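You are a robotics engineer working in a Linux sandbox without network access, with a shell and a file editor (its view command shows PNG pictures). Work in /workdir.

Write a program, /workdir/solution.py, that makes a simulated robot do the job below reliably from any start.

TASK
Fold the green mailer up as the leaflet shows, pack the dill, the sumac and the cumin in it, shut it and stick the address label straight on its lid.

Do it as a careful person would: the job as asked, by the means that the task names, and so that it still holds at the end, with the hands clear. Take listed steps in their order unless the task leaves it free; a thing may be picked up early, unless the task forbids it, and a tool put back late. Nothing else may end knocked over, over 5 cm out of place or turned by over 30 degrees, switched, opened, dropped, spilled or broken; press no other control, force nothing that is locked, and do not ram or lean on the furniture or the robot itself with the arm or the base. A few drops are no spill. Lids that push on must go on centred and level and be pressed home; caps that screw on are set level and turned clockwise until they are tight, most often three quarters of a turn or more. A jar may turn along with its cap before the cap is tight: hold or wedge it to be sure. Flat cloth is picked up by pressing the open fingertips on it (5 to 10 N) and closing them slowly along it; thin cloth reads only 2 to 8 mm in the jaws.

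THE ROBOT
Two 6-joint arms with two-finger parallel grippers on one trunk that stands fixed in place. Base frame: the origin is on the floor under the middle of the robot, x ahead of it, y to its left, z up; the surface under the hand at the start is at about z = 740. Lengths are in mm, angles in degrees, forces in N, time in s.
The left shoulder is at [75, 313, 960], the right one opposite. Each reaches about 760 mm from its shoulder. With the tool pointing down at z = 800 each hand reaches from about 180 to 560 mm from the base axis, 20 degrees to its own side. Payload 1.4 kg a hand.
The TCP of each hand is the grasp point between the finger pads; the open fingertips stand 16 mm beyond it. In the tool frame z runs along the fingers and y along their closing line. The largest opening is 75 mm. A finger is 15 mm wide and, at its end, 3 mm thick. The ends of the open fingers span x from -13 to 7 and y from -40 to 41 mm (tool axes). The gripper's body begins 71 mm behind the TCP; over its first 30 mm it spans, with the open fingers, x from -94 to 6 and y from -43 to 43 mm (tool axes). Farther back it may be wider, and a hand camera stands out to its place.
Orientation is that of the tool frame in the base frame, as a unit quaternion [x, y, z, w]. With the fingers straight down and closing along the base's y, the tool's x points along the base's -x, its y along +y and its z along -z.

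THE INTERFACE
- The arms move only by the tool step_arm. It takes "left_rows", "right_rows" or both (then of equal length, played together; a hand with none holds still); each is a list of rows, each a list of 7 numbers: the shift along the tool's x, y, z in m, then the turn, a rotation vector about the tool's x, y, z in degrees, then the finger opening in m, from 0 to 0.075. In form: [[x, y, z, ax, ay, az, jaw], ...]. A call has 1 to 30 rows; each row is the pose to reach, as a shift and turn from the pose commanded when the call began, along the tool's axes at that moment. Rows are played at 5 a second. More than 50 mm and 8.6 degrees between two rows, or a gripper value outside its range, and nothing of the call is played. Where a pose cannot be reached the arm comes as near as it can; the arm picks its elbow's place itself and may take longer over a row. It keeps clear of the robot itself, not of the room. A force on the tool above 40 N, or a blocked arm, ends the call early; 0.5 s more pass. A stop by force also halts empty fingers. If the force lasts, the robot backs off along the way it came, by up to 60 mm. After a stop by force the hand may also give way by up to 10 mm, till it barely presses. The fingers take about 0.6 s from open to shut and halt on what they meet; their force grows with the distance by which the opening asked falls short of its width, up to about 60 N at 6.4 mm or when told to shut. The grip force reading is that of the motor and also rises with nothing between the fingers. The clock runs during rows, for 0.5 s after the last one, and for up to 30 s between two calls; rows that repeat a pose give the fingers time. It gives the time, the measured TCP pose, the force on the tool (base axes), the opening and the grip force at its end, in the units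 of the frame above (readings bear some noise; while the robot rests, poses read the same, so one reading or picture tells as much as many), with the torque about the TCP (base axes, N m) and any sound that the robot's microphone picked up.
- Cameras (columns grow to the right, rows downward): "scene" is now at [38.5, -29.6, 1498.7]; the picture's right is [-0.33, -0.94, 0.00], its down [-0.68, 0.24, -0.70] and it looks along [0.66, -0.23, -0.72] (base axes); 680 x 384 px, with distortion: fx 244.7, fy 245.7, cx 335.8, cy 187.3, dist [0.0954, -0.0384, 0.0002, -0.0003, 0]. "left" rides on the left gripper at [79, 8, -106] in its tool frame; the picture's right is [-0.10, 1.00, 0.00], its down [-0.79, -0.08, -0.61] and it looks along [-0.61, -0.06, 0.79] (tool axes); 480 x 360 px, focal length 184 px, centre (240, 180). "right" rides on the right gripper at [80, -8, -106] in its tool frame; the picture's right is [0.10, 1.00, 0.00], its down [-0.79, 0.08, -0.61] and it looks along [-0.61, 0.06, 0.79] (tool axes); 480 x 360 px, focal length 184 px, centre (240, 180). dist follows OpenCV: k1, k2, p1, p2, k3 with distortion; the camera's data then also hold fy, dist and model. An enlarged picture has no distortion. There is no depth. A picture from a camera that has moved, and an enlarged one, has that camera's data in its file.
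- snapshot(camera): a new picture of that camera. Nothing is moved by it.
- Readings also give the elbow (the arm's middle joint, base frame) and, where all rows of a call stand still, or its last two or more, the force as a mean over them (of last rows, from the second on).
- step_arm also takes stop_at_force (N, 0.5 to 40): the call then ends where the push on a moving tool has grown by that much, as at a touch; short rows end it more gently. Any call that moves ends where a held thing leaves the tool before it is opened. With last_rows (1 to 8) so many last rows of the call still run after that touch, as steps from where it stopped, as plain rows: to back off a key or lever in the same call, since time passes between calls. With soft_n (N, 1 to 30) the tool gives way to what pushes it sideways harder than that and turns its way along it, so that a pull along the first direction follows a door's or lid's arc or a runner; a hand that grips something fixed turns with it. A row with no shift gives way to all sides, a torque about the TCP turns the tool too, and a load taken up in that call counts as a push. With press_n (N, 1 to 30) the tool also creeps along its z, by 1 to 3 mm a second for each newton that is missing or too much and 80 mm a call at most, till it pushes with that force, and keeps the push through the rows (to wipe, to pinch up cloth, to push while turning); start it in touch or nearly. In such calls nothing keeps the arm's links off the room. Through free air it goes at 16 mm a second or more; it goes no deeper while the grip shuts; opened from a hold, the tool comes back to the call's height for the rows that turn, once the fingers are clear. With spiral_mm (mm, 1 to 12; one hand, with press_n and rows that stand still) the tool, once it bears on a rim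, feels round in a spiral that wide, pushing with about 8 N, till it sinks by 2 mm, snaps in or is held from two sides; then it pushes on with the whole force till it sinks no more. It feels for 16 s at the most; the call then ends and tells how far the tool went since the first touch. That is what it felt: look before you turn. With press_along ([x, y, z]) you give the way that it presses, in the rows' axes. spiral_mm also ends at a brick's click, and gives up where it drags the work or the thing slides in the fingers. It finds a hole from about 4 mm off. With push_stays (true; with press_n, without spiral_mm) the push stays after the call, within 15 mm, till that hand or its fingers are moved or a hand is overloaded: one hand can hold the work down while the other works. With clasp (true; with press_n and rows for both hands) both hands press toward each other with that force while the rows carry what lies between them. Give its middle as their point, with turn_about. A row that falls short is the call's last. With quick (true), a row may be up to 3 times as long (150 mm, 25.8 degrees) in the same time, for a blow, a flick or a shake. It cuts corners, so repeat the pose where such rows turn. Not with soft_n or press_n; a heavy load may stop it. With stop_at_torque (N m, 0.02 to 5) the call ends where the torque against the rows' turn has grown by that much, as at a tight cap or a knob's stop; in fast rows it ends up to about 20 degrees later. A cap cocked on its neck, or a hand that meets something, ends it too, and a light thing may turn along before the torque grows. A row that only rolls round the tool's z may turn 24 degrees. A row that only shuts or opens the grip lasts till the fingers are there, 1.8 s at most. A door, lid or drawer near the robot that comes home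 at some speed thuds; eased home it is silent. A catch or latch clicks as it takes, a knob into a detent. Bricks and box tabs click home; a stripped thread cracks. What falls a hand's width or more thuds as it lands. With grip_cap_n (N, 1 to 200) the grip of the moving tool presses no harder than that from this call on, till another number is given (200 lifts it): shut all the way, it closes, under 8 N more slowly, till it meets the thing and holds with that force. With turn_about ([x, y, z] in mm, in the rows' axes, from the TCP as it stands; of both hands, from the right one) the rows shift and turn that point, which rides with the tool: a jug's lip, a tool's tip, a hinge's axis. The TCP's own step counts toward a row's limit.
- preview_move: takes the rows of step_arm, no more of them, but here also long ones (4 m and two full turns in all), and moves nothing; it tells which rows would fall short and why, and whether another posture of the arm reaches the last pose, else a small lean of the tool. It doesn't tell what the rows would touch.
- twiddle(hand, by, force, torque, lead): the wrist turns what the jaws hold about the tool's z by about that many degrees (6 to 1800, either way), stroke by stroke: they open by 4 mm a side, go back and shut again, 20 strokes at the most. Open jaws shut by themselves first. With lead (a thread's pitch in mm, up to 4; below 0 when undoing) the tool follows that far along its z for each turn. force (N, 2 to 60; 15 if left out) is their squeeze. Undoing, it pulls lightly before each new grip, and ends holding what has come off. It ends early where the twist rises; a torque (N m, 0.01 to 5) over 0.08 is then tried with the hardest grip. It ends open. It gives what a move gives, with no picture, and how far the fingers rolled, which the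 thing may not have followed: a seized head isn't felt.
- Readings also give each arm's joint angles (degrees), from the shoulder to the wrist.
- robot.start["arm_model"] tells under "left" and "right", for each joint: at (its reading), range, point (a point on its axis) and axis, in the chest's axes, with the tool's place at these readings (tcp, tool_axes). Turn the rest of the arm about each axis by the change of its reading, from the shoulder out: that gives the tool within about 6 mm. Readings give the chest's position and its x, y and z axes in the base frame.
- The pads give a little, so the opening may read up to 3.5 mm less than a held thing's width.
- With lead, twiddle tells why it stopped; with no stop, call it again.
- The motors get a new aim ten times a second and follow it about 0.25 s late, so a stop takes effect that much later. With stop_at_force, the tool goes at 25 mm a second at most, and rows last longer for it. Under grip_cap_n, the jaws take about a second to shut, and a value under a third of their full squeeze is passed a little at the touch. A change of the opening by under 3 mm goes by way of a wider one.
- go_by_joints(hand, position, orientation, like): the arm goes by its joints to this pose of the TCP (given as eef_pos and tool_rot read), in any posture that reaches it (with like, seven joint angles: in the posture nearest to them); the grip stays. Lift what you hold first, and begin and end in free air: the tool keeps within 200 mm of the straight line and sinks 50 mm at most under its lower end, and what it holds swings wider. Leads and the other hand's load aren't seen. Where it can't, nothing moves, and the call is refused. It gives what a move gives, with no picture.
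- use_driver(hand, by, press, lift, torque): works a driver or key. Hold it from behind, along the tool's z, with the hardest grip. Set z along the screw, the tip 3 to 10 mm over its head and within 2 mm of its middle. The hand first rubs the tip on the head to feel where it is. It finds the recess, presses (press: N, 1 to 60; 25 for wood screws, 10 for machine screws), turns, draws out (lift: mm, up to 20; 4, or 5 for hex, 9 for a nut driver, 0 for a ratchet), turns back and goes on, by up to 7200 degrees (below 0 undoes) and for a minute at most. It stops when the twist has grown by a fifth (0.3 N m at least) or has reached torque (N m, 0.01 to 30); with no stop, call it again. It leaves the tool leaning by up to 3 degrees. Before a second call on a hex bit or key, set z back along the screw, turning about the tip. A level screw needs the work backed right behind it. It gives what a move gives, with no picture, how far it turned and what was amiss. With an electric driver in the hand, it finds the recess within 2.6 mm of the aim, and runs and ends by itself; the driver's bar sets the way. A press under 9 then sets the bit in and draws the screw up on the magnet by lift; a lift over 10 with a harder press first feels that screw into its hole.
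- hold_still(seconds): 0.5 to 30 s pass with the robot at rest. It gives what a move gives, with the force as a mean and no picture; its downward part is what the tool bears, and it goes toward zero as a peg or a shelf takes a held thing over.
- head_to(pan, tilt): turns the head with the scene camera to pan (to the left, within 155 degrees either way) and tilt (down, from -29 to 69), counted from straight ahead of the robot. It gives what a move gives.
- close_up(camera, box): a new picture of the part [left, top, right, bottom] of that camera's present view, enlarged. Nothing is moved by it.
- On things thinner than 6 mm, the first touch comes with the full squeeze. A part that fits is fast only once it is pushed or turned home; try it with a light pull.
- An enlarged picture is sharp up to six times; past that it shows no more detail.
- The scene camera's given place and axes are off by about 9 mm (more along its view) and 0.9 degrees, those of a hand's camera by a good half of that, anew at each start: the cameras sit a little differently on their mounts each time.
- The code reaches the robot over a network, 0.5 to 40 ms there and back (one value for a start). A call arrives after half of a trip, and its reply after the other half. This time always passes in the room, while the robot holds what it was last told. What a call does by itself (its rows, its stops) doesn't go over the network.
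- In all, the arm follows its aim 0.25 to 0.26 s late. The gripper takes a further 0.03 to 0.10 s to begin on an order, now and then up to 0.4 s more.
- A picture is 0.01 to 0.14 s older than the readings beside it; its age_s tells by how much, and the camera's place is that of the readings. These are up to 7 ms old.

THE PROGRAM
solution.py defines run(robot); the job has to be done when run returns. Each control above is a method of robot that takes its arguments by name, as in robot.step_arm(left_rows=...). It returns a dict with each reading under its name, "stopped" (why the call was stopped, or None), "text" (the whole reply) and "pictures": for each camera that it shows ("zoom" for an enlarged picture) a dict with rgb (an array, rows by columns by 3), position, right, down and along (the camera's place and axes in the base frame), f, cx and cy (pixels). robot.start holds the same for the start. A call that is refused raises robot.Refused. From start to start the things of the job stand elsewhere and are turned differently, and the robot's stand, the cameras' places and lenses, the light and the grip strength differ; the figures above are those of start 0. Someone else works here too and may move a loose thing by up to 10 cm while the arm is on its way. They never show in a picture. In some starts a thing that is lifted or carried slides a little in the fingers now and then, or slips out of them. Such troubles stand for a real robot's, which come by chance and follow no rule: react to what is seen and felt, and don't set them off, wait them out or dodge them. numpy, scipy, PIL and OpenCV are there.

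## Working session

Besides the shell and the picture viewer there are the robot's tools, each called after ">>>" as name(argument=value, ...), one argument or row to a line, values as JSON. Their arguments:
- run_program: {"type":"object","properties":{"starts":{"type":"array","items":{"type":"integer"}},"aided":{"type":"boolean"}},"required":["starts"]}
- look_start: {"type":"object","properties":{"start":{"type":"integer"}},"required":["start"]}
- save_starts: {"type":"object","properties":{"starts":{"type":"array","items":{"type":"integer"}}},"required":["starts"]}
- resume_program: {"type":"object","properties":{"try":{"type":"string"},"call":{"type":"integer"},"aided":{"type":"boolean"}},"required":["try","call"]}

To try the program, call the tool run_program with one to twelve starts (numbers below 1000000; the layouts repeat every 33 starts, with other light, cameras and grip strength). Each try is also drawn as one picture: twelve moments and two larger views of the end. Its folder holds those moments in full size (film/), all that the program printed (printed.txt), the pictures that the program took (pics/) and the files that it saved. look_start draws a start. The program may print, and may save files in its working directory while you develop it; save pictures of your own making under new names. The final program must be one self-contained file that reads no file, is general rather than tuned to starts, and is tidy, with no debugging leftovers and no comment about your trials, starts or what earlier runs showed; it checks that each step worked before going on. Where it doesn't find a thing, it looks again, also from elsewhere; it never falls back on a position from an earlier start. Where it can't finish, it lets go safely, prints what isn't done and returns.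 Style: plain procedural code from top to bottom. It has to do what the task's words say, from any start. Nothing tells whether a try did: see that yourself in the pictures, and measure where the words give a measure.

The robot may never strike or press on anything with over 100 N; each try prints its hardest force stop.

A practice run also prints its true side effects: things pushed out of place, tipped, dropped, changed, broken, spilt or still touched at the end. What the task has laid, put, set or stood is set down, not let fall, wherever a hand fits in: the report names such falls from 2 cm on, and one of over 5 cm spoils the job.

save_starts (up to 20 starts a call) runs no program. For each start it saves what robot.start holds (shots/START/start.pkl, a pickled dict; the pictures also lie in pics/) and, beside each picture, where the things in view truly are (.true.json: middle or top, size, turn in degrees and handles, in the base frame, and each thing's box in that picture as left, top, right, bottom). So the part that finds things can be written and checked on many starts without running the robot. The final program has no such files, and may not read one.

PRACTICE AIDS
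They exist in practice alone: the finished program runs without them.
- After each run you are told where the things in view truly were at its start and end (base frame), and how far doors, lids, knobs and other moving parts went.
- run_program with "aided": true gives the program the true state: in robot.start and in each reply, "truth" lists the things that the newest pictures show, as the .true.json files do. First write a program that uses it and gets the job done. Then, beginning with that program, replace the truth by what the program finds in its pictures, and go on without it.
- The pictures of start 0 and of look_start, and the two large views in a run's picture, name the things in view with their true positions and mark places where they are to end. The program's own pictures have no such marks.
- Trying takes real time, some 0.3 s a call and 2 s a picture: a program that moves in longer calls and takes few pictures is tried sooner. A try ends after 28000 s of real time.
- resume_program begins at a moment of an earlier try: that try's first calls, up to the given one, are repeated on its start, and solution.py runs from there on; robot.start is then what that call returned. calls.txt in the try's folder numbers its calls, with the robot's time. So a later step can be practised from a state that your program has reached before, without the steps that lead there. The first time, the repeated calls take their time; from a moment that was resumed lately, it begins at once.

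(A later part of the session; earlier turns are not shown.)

```bash
cd /workdir && ls src dev runs | head -120 && wc -l src/*.py && cat src/p6_pack.py
```

```text
dev:
a1.py
a2.py
a3.py
a4.py
b.sh
build.py
cal.py
calc.py
chk.py
ctl.py
ctl2.py
e1.py
e10.py
e11.py
e12.py
e13.py
e2.py
e3.py
e4.py
e5.py
e6.py
e7.py
e8.py
e9.py
fit0.py
geo.py
kin.py
l.sh
last.sh
layouts.pkl
lib0.py
mock.py
mock2.py
mockx.py
mont.py
off.py
t1.py
viz.py

runs:
002_start1
004_start1
005_start1
006_start19
007_start19
007_start27
007_start7
008_start19
008_start27
009_start19
009_start27
010_start19
011_start27
012_start27
013_start27
014_start27
015_start27
016_start27
017_start27
018_start27
019_start27
020_start27
021_start27
022_start27
023_start27
024_start27
025_start27
026_start19
027_start19
028_start18
028_start19
028_start27
029_start19
029_start27
030_start27
031_start27
032_start27
033_start27
033_start9
034_start27
035_start27
036_start27
037_start27
038_start27
039_start27
040_start27
041_start27
042_start27
043_start27
044_start27
045_start27
046_start27
047_start27
048_start27
049_start27
050_start27
051_start27
052_start27

src:
aids.py
p1_arm.py
p2_see.py
p3_box.py
p4_ready.py
p5_fold.py
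p6_pack.py
  174 src/aids.py
  275 src/p1_arm.py
  257 src/p2_see.py
   26 src/p3_box.py
   88 src/p4_ready.py
  369 src/p5_fold.py
  225 src/p6_pack.py
 1414 total


# ---------------------------------------------------------------- packing

TINS = ("dill", "sumac", "cumin")
BOARD = 8.0


def reach(hand, aim):
    """Joint angles for an aim, or None if the arm can't get there."""
    d = aim[0] - S["model"][hand]["point"][0]
    for roll in (0, -80, 80):
        q, miss = solve(hand, aim[0], aim[1], np.array([np.degrees(np.arctan2(d[1], d[0])), 40, 90, 45, 90, roll]))
        if miss < 1:
            return q
    return None


def tin_aim(P, heading, lean, jaw, lift=0, tilt=(0, 0, 0)):
    """The left hand on a tin that stands on the point P. It leans toward the heading, and tilts the tin with it."""
    R = turn(0, 0, heading) @ turn(*tilt)
    slant = np.linalg.norm(tilt)
    middle = P + (21 * sin(slant) + 11 * cos(slant) + lift) * UP
    return middle + R @ [(20 - lean) / 6, 0, (lean - 20) / 12 - 6], R @ grip_axes(0, lean), jaw, np.zeros(3)


def tin_approach(P, others):
    """The most upright way to take the tin at P: the heading toward which the hand leans, and its lean."""
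    shoulder = S["model"][LEFT]["point"][0]
    toward = np.degrees(np.arctan2(shoulder[1] - P[1], shoulder[0] - P[0]))
    for lean in range(20, 51, 5):
        for swing in (-30, -15, 0, 15):
            aim = tin_aim(P, toward + swing, lean, 64)
            camera = aim[0] + aim[1] @ [88, 0, -134]
            q = reach(LEFT, aim)
            if q is not None and q[2] > 40 and all(np.linalg.norm(camera - other) > 62 for other in others):
                return toward + swing, lean
    raise Trouble("a tin is out of reach")


def pack_tin(name, slot):
    tins = find_tins()
    P = tins.pop(name)
    heading, lean = tin_approach(P, tins.values())

    def over_box(x, y, lift, jaw=36):
        return tin_aim(to_world([x, y, CARD]), S["box"][2] + 180, lean, jaw, lift, (-8, min(0, 26 - lean), 0))

    travel(left=[tin_aim(P, heading, lean, 66, lift) for lift in (90, 32)])
    trim(LEFT)
    move(step=12, left=[tin_aim(P, heading, lean, 66)])
    move(left=[tin_aim(P, heading, lean, jaw) for jaw in (50, 38, 36, 36)])
    rq("tin", LEFT)
    S["carrying"] = True
    move(step=30, left=[tin_aim(P, heading, lean, 36, 40), over_box(-170, -45, 72), over_box(slot, -20, 72), over_box(slot, 3, 58)])
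    trim(LEFT)
    move(step=14, left=[over_box(slot, 3, 8)])
    move(step=3, left=[over_box(slot, 3, 0)])
    rq("set", LEFT)
    S["carrying"] = False
    move(left=[over_box(slot, 3, 0, jaw) for jaw in (45, 52, 52)])
    move(step=30, left=[over_box(slot, -2, 60, 52), over_box(slot, -20, 72, 52), over_box(-170, -45, 90, 60)])
    locate()
    peek()


def pack():
    for name, slot in zip(TINS, (48, 0, -48)):
        pack_tin(name, slot)
    log({k: to_box(v) for k, v in find_tins().items()})


# ---------------------------------------------------------------- shutting

def lid_aim(hand, x, h, ahead, lean, jaw, push=(0, 0, 0)):
    """A hand from the side with its fingers flat to the lid, h above the lid's crease and ahead of its plane."""
    R = panel(S["fold"], "lid")[1] @ turn(-90, 0, 0)
    P = on(S["fold"], "lid", [SIDE[hand] * x, 99 + h, CARD / 2 + ahead])
    return pose(P, R @ own_axes(hand, 0, lean), jaw, push)


def beside(hand):
    return pose([SIDE[hand] * 180, -20, 115], own_axes(hand, -15, 35, -5), 40)


def tuck_aim(angle, push=0, gap=0, x=-15, radius=38):
    fold = dict(S["fold"], tuck=angle)
    return touching(on(fold, "tuck", [x, 188 + radius, -gap]), panel(fold, "tuck")[1][:, 2], own_axes(RIGHT, 0, 42, -12), push)


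def bend(hand, aim_at, peak, push, braced):
    """Pushes a flap round its crease bit by bit, as hard as it takes. A braced other hand pushes back as hard."""
    holder, angles, reached = other(hand), np.arange(0, peak + 30, 2), 0
    held = S["aim"][holder]
    p0, R0 = held[:2]
    path = np.array([aim_at(angle)[0] for angle in angles])
    for _ in range(20):
        p, R = where(holder)
        goal = min(reached + np.interp(reached, [20, 60], [14, 22]), peak + 6)
        aim, load = aim_at(goal), aim_at(reached - np.interp(reached, [20, 60], [8, -6]), push * np.interp(reached, [35, 75], [1, 0.45]))[3]
        paths = {hand: [(p + R @ R0.T @ (aim[0] - p0), *aim[1:3], load)] * 2}
        if braced:
            paths[holder] = [(*held[:3], held[3] - load * [1, 1, 0])]
        move(step=8, **paths)
        p, R = where(holder)
        reached = angles[np.linalg.norm(path - p0 - R0 @ R.T @ (where(hand)[0] - p), axis=1).argmin()]
        rq("bend %d %.1f" % (reached, push), *HANDS); peek((0, 30, 110), 130)
        if reached >= peak - 2:
            return
        push = np.clip(push + 0.1 * (goal - reached - 3), 0, 12)
    raise Trouble("a flap would not bend")


def fold_tuck():
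    """The left hand holds the lid by its edge while the right bends the tuck flap over."""
    peak = 126
    travel(left=[lid_aim(LEFT, 170, 70, 0, 60, 40), lid_aim(LEFT, 145, 56, 0, 66, 40)])
    move(step=20, left=[lid_aim(LEFT, 64, 32, 0, 68, 40)])
    trim(LEFT)
    move(left=[lid_aim(LEFT, 64, 32, 0, 68, jaw) for jaw in (20, 8, 0, 0)])
    locate()
    rest = dict(S["fold"])
    S["fold"].update(back=90, lid=10)
    held = lid_aim(LEFT, 64, 32, 0, 68, 0, -4 * UP)
    move(step=45, left=[held], right=[raised(changed(RIGHT), 40), tuck_aim(0, gap=18, x=150)])
    move(step=25, right=[tuck_aim(0, gap=18), tuck_aim(0, gap=12)])
    trim(RIGHT)
    rq("lid held", *HANDS); peek((0, 30, 120), 130)
    bend(RIGHT, tuck_aim, peak, 6, True)
    wait(2)
    peek((0, 30, 120), 130)
    move(step=15, right=[tuck_aim(a) for a in np.linspace(peak, 60, 4)] + [tuck_aim(60, gap=15)], left=[held])
    S["fold"] = rest
    move(step=30, right=[changed(RIGHT, d) for d in ([60, -10, 40], [170, -40, 0])], left=[held, lid_aim(LEFT, 64, 32, 0, 68, 0)])
    move(step=30, left=[changed(LEFT, jaw=40), changed(LEFT, [-85, 0, 25], jaw=40), beside(LEFT)])
    locate()
    rq("let", *HANDS); peek((0, 30, 100), 130)


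def wing_aim(hand, angle, push=0, gap=0, spread=0):
    """The front finger on the outside of a wing that stands at angle; spread puts the rear finger behind the lid."""
    x = 81.7 + 35 * cos(angle) + (1.4 + gap) * sin(angle) + np.interp(angle, [0, 60, 120, 150], [0, 3.5, 3.5, 0])
    front = 35 * sin(angle) - (1.4 + gap) * cos(angle) - np.interp(angle, [80, 100], [3, 0])
    front += np.interp(angle, [0, 15, 55, 105], [0, 11, 11, 0])
    jaw = spread * (front - np.interp(angle, [100, 125], [-8, -1.4]))
    load = push * np.array([-SIDE[hand] * sin(angle), -max(cos(angle), 0), 0])
    return lid_aim(hand, x, np.interp(angle, [60, 130], [46, 35]), front - jaw / 2, np.interp(angle, [60, 130], [60, 69]), jaw, load)


def fold_wing(hand):
    holder, peak = other(hand), 148
    hold_front(holder, 25, 33)
    behind = wing_aim(hand, 0, gap=14)
    out = to_world([SIDE[hand] * 45, 0, 0]) - to_world([0, 0, 0])
    travel(**{hand: [lid_aim(hand, 175, 60, 60, 55, 0), (behind[0] + out, *behind[1:]), behind]})
    trim(hand)
    rq("behind", *HANDS)
    bend(hand, lambda angle, push=0: wing_aim(hand, angle, push), 72, 3, False)
    for part in np.split(np.linspace(76, peak, 9), 3):
        move(step=8, **{hand: [wing_aim(hand, a, np.interp(a, [100, 140], [1.5, 1]), spread=1) for a in part]})
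        rq("wing", *HANDS); peek((SIDE[hand] * 60, 40, 100), 90)
    wait(3)
    peek((SIDE[hand] * 60, 40, 100), 90)
    move(step=20, **{hand: [wing_aim(hand, a, spread=1) for a in (120, 95, 75)]})
    move(step=30, **{hand: [changed(hand, [SIDE[hand] * 60, 0, 10]), beside(hand)]})
    let_go(holder)
    locate()
    rq("let", *HANDS); peek((0, 50, 100), 130)


def right_wing():
    fold_wing(RIGHT)


def left_wing():
    fold_wing(LEFT)


def ridge_aim(angle, load=1, gap=0):
    """The flat of the left fingers on the lid's top edge, with the lid at that angle from upright."""
    P = on({"back": 90, "lid": angle}, "lid", [-25, 188, CARD / 2]) + [0, -3, 2 + gap]
    down = np.interp(angle, [12, 20, 30, 40, 50, 65], [12, 10.5, 8, 5.6, 4, 3])
    return fingertip(P, own_axes(LEFT, -90, 58, 0), load * np.array([0, -np.interp(angle, [10, 25], [1.5, 0]), -down]))


def shut():
    """The left hand lowers the lid by its top edge while the right steers the tuck flap in."""
    start, halt = S["fold"]["lid"] + S["fold"]["back"] - 90, 50
    above = ridge_aim(start, 0, 55)
    travel(left=[raised(beside(LEFT), 60), above], right=[raised(beside(RIGHT), 20)])
    move(step=15, left=[ridge_aim(start, 0, 14)])
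    trim(LEFT)
    move(step=4, left=[ridge_aim(start, 0), ridge_aim(start, 0.5), ridge_aim(start)])
    rq("ready", *HANDS); peek((0, 20, 90), 130)
    for part in np.split(np.linspace(start, halt, 12), 3):
        move(step=5, left=[ridge_aim(a) for a in part])
        rq("lid", *HANDS); peek((0, 0, 80), 120)
    locate()
    S["fold"].update(back=90, lid=halt)
    tuck = S["fold"]["tuck"]
    travel(right=[tuck_aim(tuck, 0, 25, 130, 30), tuck_aim(tuck, 0, 18, 35, 30)])
    trim(RIGHT)
    move(step=7, right=[tuck_aim(a, np.interp(a, [tuck, 120], [0, 3]), 0, 35, 30) for a in np.linspace(tuck, 120, 6)])
    rq("tucked", *HANDS); peek((0, 0, 70), 110)
    paths = {LEFT: [], RIGHT: []}
    for angle in (55, 60, 65):
        S["fold"]["lid"] = angle
        paths[LEFT].append(ridge_aim(angle))
        paths[RIGHT].append(tuck_aim(116, 3, 0, 35, 26))
    move(step=4, **paths)
    rq("in", *HANDS); peek((0, 0, 70), 110)
    move(step=20, right=[changed(RIGHT, d, push=(0, 0, 0)) for d in ([0, -10, 3], [25, -25, 25])] + [beside(RIGHT)])
    rq("away", *HANDS); peek((0, 0, 70), 110)
    move(step=4, left=[ridge_aim(a) for a in (72, 80, 88)] + [ridge_aim(91, 3)])
    wait(3)
    rq("home", *HANDS); peek((0, 0, 70), 110)
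    move(step=20, left=[ridge_aim(90, 0), changed(LEFT, [-20, 0, 50], push=(0, 0, 0)), beside(LEFT)])
    locate()
    rq("free", *HANDS); peek((0, 0, 60), 110); log(true_angles())
    wait(10); peek((0, 0, 60), 110); log(true_angles())


STEPS = [wake_up, survey, calibrate_arms, square_blank, raise_lid, move_back, raise_front, crease_front, crease_back,
         left_ears, right_ears, hold_ears, roll_left, change_hands, roll_right, free_box,
         pack, fold_tuck, right_wing, left_wing, shut]
```

```bash
cd /workdir && cat src/p1_arm.py src/aids.py
```

```text
"""Folds the green mailer, packs the three tins, shuts it and labels it.

Lengths are in mm, angles in degrees, forces in N. The box frame has its origin under the middle of
the mailer's base, X along the front wall to the robot's right, Y toward the lid and Z up.
"""
import re

import cv2
import numpy as np
from scipy.optimize import least_squares
from scipy.spatial.transform import Rotation

LEFT, RIGHT = HANDS = ("left", "right")
TABLE = 740.0
UP = np.array([0.0, 0.0, 1.0])
JOINTS = [0, 1, 3, 4, 5, 6]
TIP = 16.0
GIVE = np.array([0.16, 0.16, 0.16, 4.7, 4.7, 4.7])  # degrees a joint yields for each N m
STICK = np.array([0.1, 0.25, 0.14, 1.3, 0.6, 0.5])  # degrees a moving joint trails by friction
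S = {"carrying": False}  # what is known of the robot and the things


class Trouble(Exception):
    """A step of the job did not work."""


# ---------------------------------------------------------------- geometry

def sin(a):
    return np.sin(np.radians(a))


def cos(a):
    return np.cos(np.radians(a))


def unit(v):
    return np.asarray(v, float) / np.linalg.norm(v)


def wrap(a):
    return (a + 180) % 360 - 180


def cross(a, b):
    return np.array([a[1] * b[2] - a[2] * b[1], a[2] * b[0] - a[0] * b[2], a[0] * b[1] - a[1] * b[0]])


def turn(x, y, z):
    """The rotation matrix of a rotation vector."""
    return cv2.Rodrigues(np.radians([x, y, z]))[0]


def turn_of(R):
    return np.degrees(Rotation.from_matrix(R).as_rotvec())


def frame(place):
    """Origin and axes of a thing that lies on the table at (x, y, yaw)."""
    return np.array([place[0], place[1], TABLE]), turn(0, 0, place[2])


def to_world(P, place=None):
    o, R = frame(S["box"] if place is None else place)
    return o + np.asarray(P, float) @ R.T


def to_box(P, place=None):
    o, R = frame(S["box"] if place is None else place)
    return (np.asarray(P, float) - o) @ R


# ---------------------------------------------------------------- the arms

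def arm_model(start, hand):
    m = start["arm_model"][hand]
    C, o = np.array(start["chest axes"], float).T, np.array(start["chest position"], float)
    axes = Rotation.from_matrix(C @ np.array(m["tool_axes"]).T).as_matrix()
    return dict(at=np.array(m["at"])[JOINTS], range=np.array(m["range"])[JOINTS],
                point=np.array(m["point"])[JOINTS] @ C.T + o,
                axis=np.array([unit(a) for a in np.array(m["axis"])[JOINTS]]) @ C.T,
                tcp=C @ np.array(m["tcp"]) + o, axes=axes)


def chain(hand, q):
    """TCP, tool axes, joint points and joint axes as the motors tell them."""
    m = S["model"][hand]
    R, t, points, axes = np.eye(3), np.zeros(3), [], []
    for p, a, angle in zip(m["point"], m["axis"], q - m["at"]):
        points.append(R @ p + t)
        axes.append(R @ a)
        Q = turn(*(a * angle))
        t, R = t + R @ (p - Q @ p), R @ Q
    return R @ m["tcp"] + t, R @ m["axes"], np.array(points), np.array(axes)


def true_chain(hand, q, cal=None):
    """The same, corrected for joint offsets, sag and the place of the arm's foot."""
    cal = S["cal"][hand] if cal is None else cal
    p, R, points, axes = chain(hand, q)
    masses = np.array([(points[2] + points[3]) / 2, (points[3] + points[4]) / 2, points[5], p + R @ [-38, 0, -95]])
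    weights = np.array([0.98, 0.47, 0.4, 0.7]) * 9.81e-3
    q = q + cal[:6]
    for k, usual in enumerate((4.8, 0.3, 0.0)):
        lever = weights[k:] @ (masses[k:] - points[k + 2])
        q[k + 2] += cal[18 + k] * (lever[0] * axes[k + 2][1] - lever[1] * axes[k + 2][0] - usual)
    p, R, points, axes = chain(hand, q)
    G, foot = turn(*cal[9:12]), points[0]
    return foot + G @ (p - foot) + cal[6:9], G @ R, (points - foot) @ G.T + foot + cal[6:9], axes @ G.T


def solve(hand, tip, R, q):
    """Joint angles that bring the point between the fingertips to tip, and what is left of the error."""
    low, high = S["model"][hand]["range"].T + [[2], [-2]]
    low[2] = 15
    for _ in range(50):
        p, Q, points, axes = true_chain(hand, q)
        p = p + TIP * Q[:, 2]
        error = np.r_[tip - p, 150 * np.radians(turn_of(R @ Q.T))]
        if np.linalg.norm(error) < 0.1:
            break
        J = np.vstack([np.cross(axes, p - points).T, 150 * axes.T])
        d = np.degrees(np.linalg.solve(J.T @ J + 25 * np.eye(6), J.T @ error))
        q = np.clip(q + d * min(1, 15 / (np.abs(d).max() + 1e-9)), low, high)
    return q, np.linalg.norm(error)


def joints(hand):
    return np.array(S["reply"][hand + "_joint angles"], float)[JOINTS]


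def reading(hand):
    reply = S["reply"]
    return np.array(reply[hand + "_eef_pos"], float), Rotation.from_quat(reply[hand + "_tool_rot"]).as_matrix()


def where(hand):
    """The point between the fingertips and the tool axes, as they truly are."""
    q = joints(hand)
    p, R = true_chain(hand, q)[:2]
    return p + TIP * R[:, 2] + reading(hand)[0] - chain(hand, q)[0], R


def opening(hand):
    return S["reply"][hand + "_opening"]


def force(hand):
    return np.array(S["reply"][hand + "_wrist_force"], float)


def take_over(hand, jaw):
    """Goes on from the measured pose, as the robot does after a stop."""
    S["sent"][hand] = reading(hand)
    S["aim"][hand] = (*where(hand), jaw, np.zeros(3))
    S["q"][hand] = joints(hand)
    S["lead"][hand] = np.zeros(6)
    S["bias"][hand] = np.zeros(3)


def grip_axes(camera, lean_x=0, lean_y=0):
    """Tool axes in the box frame: the camera's side lies at that azimuth, the hand's top leans toward X and Y."""
    x = np.array([cos(camera), sin(camera), 0])
    return turn(-lean_y, lean_x, 0) @ np.column_stack([x, cross(-UP, x), -UP])


def pose(P, Q, jaw, push=(0, 0, 0), place=None):
    """An aim for a hand, given in the box frame: fingertips at P, axes Q, and the force it is to exert."""
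    o, R = frame(S["box"] if place is None else place)
    return o + R @ np.asarray(P, float), R @ Q, jaw, R @ np.asarray(push, float)


def changed(hand, shift=(0, 0, 0), jaw=None, push=None):
    """The hand's present aim, shifted along the box axes or with another opening or push."""
    tip, R, old_jaw, old_push = S["aim"][hand]
    B = frame(S["box"])[1]
    return (tip + B @ np.asarray(shift, float), R, old_jaw if jaw is None else jaw,
            old_push if push is None else B @ np.asarray(push, float))


def between(a, b, t):
    R = a[1] @ turn(*(turn_of(a[1].T @ b[1]) * t))
    return a[0] + (b[0] - a[0]) * t, R, a[2] + (b[2] - a[2]) * t, a[3] + (b[3] - a[3]) * t


def rows_needed(a, b, step):
    angle = np.linalg.norm(turn_of(a[1].T @ b[1]))
    return int(np.ceil(max(0.5, np.linalg.norm(b[0] - a[0]) / step, angle / 6, np.linalg.norm(b[3] - a[3]) / 5)))


def command(hand, aim):
    """The pose to send so that the soft, sticky arm comes to this aim."""
    tip, R, _, push = aim
    q, miss = solve(hand, tip + S["bias"][hand], R, S["q"][hand])
    note_miss(hand, tip, q, miss)
    if miss > 12:
        raise Trouble(f"a pose is out of the {hand} arm's reach")
    _, _, points, axes = true_chain(hand, q)
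    S["lead"][hand] = np.clip(S["lead"][hand] + np.clip(2 * (q - S["q"][hand]), -1.2, 1.2), -STICK, STICK)
    S["q"][hand] = q
    return chain(hand, q + S["lead"][hand] + GIVE * (np.cross(axes, tip - points) @ push) / 1000)[:2]


def send(plan, hands, options):
    """Sends the first rows of a plan in one call. Gives the rows that are left."""
    first, sent = plan[0], S["sent"]
    n = 1 + int(max(max(np.linalg.norm(first[hand][0] - sent[hand][0]) / 49,
                        np.linalg.norm(turn_of(sent[hand][1].T @ first[hand][1])) / 8.5) for hand in hands))
    plan = [{hand: between((*sent[hand], first[hand][2], 0), first[hand], (i + 1) / n) for hand in hands}
            for i in range(n)] + plan[1:]
    call = {}
    for hand in hands:
        p0, R0 = sent[hand]
        call[hand + "_rows"] = [[*(R0.T @ (p - p0) / 1000), *turn_of(R0.T @ R), float(np.clip(jaw, 0, 75)) / 1000]
                                for p, R, jaw, _ in (row[hand] for row in plan[:30])]
        sent[hand] = plan[:30][-1][hand][:2]
    reply = S["reply"] = S["robot"].step_arm(**call, **options)
    note_reply(reply)
    if not reply["stopped"] and "out of reach" not in reply["text"]:
        return plan[30:]
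    slipped = re.search(r"row (\d+).*held thing left", reply["stopped"] or "")
    for hand in hands:
        sent[hand] = reading(hand)
    if slipped and not S["carrying"]:
        return plan[int(slipped[1]):] or plan[-1:]
    for hand in hands:
        take_over(hand, plan[:30][-1][hand][2])
    raise Trouble("a move was stopped")


def move(step=35, **options):
    """Takes the hands through lists of aims (left=, right=) together."""
    paths = {hand: options.pop(hand) for hand in HANDS if hand in options}
    now, plan = {hand: S["aim"][hand] for hand in paths}, []
    last = {hand: (*S["sent"][hand], now[hand][2], 0) for hand in paths}
    for k in range(max(len(path) for path in paths.values())):
        goal = {hand: path[min(k, len(path) - 1)] for hand, path in paths.items()}
        n = max(rows_needed(now[hand], goal[hand], step) for hand in paths)
        for i in range(n):
            aims = {hand: between(now[hand], goal[hand], (i + 1) / n) for hand in paths}
            row = {hand: (*command(hand, aim), aim[2], 0) for hand, aim in aims.items()}
            parts = 1 + int(max(max(np.linalg.norm(row[hand][0] - last[hand][0]) / 49,
                                    np.linalg.norm(turn_of(last[hand][1].T @ row[hand][1])) / 8.5) for hand in paths))
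            plan += [{hand: between(last[hand], row[hand], (j + 1) / parts) for hand in paths} for j in range(parts)]
            last = row
        now = goal
    for hand in paths:
        jaw = S["aim"][hand][2]
        for row in plan[:-1]:
            jaw = row[hand][2] if abs(row[hand][2] - jaw) > 3.1 else jaw
            row[hand] = (*row[hand][:2], jaw, 0)
    while plan:
        plan = send(plan, list(paths), options)
    S["aim"].update(now)


def trim(hand, within=1.2):
    """Corrects what a hand in free air is still off its aim."""
    for _ in range(3):
        error = S["aim"][hand][0] - where(hand)[0]
        if np.abs(error).max() < within:
            break
        S["bias"][hand] = np.clip(S["bias"][hand] + 0.8 * error, -12, 12)
        move(**{hand: [S["aim"][hand]]})


def travel(**paths):
    """A move through free air."""
    for hand in paths:
        S["bias"][hand] = np.zeros(3)
    return move(step=45, **paths)


def wait(seconds):
    S["reply"] = S["robot"].hold_still(seconds=seconds)


# ---------------------------------------------------------------- practice aids (not in the final program)
import pickle, base64, zlib, builtins, time as _time
np.set_printoptions(precision=1, suppress=True, linewidth=220)
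DEV = dict(calls=0, truth={}, t0=_time.process_time())


def log(*a):
    with open('log.txt', 'a') as f:
        builtins.print(*[round(float(x), 1) if isinstance(x, (float, np.floating)) else x for x in a], file=f)


class Counted:
    def __init__(self, robot):
        self.r = robot; self.start = robot.start; self.Refused = robot.Refused
        self.keep(robot.start)

    def keep(self, reply):
        t = reply.get('truth')
        if t:
            t = t['things'] if isinstance(t, dict) else t
            DEV['fresh'] = {x['name'] for x in t}
            DEV['truth'].update({x['name']: x for x in t})

    def __getattr__(self, name):
        def call(**k):
            try:
                reply = getattr(self.r, name)(**k)
            except self.Refused as e:
                log('REFUSED', name, str(e)[:200]); raise
            DEV['calls'] += 1
            self.keep(reply)
            for line in reply.get('text', '').split('\n'):
                if name in ('step_arm', 'hold_still') and line and not line.startswith(('clock', 'left_', 'right_', 'chest', 'head', 'left joints', 'right joints', 'stops so far', 'truth')):
                    log('  #%d TEXT' % DEV['calls'], line[:200])
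            return reply
        return call


def note_miss(hand, tip, q, miss):
    if miss > 12 or miss > 1.5 and DEV.get('lastmiss') != DEV['calls']:
        DEV['lastmiss'] = DEV['calls']
        log('UNREACH', hand, to_box(tip), q, miss)


def note_reply(reply):
    if reply['stopped']:
        log('  #%d STOPPED' % DEV['calls'], reply['stopped'])


def note_picture(reply):
    pass


def short(name):
    n = name.replace('green mailer ', '')
    return {'lid': 'lid', 'tuck flap': 'tuck', 'left lid wing': 'lwg', 'right lid wing': 'rwg'}.get(n) or ''.join(w[0] for w in n.split())


def true_angles():
    return {short(k): v['now'] for k, v in DEV['truth'].items() if 'now' in v}


def true_box():
    m = DEV['truth'].get('green mailer')
    return m and np.array([*m['centre'][:2], m['yaw']])


def fmt(v, d=0):
    return '[' + ' '.join('%g' % (round(float(x), d) + 0) for x in v) + ']'


def angs(tag=''):
    m = DEV['truth'].get('green mailer')
    if not m or 'dev_frame' not in S:
        return
    off = true_place() - S['box']; last = DEV.setdefault('last', {}); out = []
    for k, v in true_angles().items():
        if abs(v - last.get(k, 0)) > 1.4:
            last[k] = v; out.append('%s=%.0f' % (k, v))
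    off = np.r_[turn(0, 0, -S['box'][2])[:2, :2] @ off[:2], off[2]]
    if np.abs(true_place() - last.get('box', 0)).max() > 2.5:
        last['box'] = true_place(); out.append('box' + fmt(true_place()))
    if np.abs(off).max() > 1.6: out.append('off' + fmt(off))
    if m['tilt'] > 1 or m['centre'][2] > 742.5: out.append('z%g tilt%g' % (m['centre'][2] - 741, m['tilt']))
    if out: log('    ', tag, *out)


def rq(tag, *hands):
    B = frame(S['box'])[1]; out = []
    for h in hands:
        tip, R = where(h); aim = S['aim'][h]; rot = B.T @ turn_of(R @ aim[1].T)
        out += [h[0].upper() + fmt(to_box(tip)), 'e' + fmt(B.T @ (tip - aim[0])), 'F' + fmt(B.T @ force(h))]
        if np.abs(rot).max() > 2: out.append('r' + fmt(rot))
        if opening(h) > 0.5: out.append('op%.1f g%.0f' % (opening(h), S['reply'][h + '_grip_force']))
    log('#%d t%.0f' % (DEV['calls'], S['reply']['clock']), tag, *out)
    angs()


def see(*names):
    """Small zooms that make the truth of these panels fresh."""
    mid = {'front': (0, -72), 'back': (0, 72), 'lid': (0, 143), 'tuck': (0, 210), 'front ear': (108, -72), 'back ear': (108, 72), 'wing': (100, 145), 'outer': (120, 0), 'top': (149, 0), 'inner': (178, 0)}
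    for n in names:
        x, y = mid[n.replace('left ', '').replace('right ', '')]
        scene_zoom(to_world(on(S['fold'], n, [-x if 'left' in n else x, y, 0])), 65)
    locate(); angs()


def peek(P=(0, 20, 40), radius=110):
    scene_zoom(to_world(P), radius); angs()


def hpeek(hand):
    S['robot'].snapshot(camera=hand)


def mark(name):
    state = {k: v for k, v in S.items() if k != 'robot'}
    if 'wide' in state: state['wide'] = dict(state['wide'], rgb=np.zeros_like(state['wide']['rgb']))
    state['reply'] = {k: v for k, v in state['reply'].items() if k not in ('pictures', 'truth', 'text')}
    pickle.dump((DEV['calls'], base64.b64encode(zlib.compress(pickle.dumps((state, DEV['truth'])))).decode()), open('mark_%s.pkl' % name, 'wb'))
    log('=== MARK', name, DEV['calls'], 't%.0f' % S['reply']['clock'])


def dev_run(robot, stages, resume=None):
    if resume:
        DEV['calls'] = resume[0]
        state, DEV['truth'] = pickle.loads(zlib.decompress(base64.b64decode(resume[1])))
        DEV['fresh'] = set()
        S.update(state)
    S['robot'] = Counted(robot)
    try:
        for stage in stages:
            stage()
            mark(stage.__name__)
    except Trouble as t:
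        log('TROUBLE', t); angs(); peek()
    except Exception:
        import traceback; log(traceback.format_exc()[-900:])


def note_frame():
    t = true_box()
    if t is not None:
        S['dev_frame'] = (t, S['box'].copy())
    log('frame', S['box'], 'true', t, 'head', S['head'], 'edge', S['edge'][0], S['edge'][1] * 57)


def mine(P):
    t, m = S['dev_frame']
    return to_world(to_box(P, t), m)


def true_place():
    t = true_box()
    return np.r_[mine([t[0], t[1], TABLE])[:2], t[2] - S['dev_frame'][0][2] + S['dev_frame'][1][2]]


LONG = {'fw': 'front', 'bw': 'back', 'lid': 'lid', 'tuck': 'tuck'}
for _h in HANDS:
    for _a, _b in (('fe', 'front ear'), ('be', 'back ear'), ('ow', 'outer'), ('wt', 'top'), ('iw', 'inner'), ('wg', 'wing')):
        LONG[_h[0] + _a] = _h + ' ' + _b


def locate():
    if 'dev_frame' in S:
        S['box'] = true_place()
        S['fold'].update({LONG[k]: v for k, v in true_angles().items()})


def find_tins():
    if 'wide' in S and 'dev_frame' in S: scene_view()
    return {n: mine(np.array(DEV['truth'][n]['centre']) - [0, 0, 11]) for n in TINS}
```

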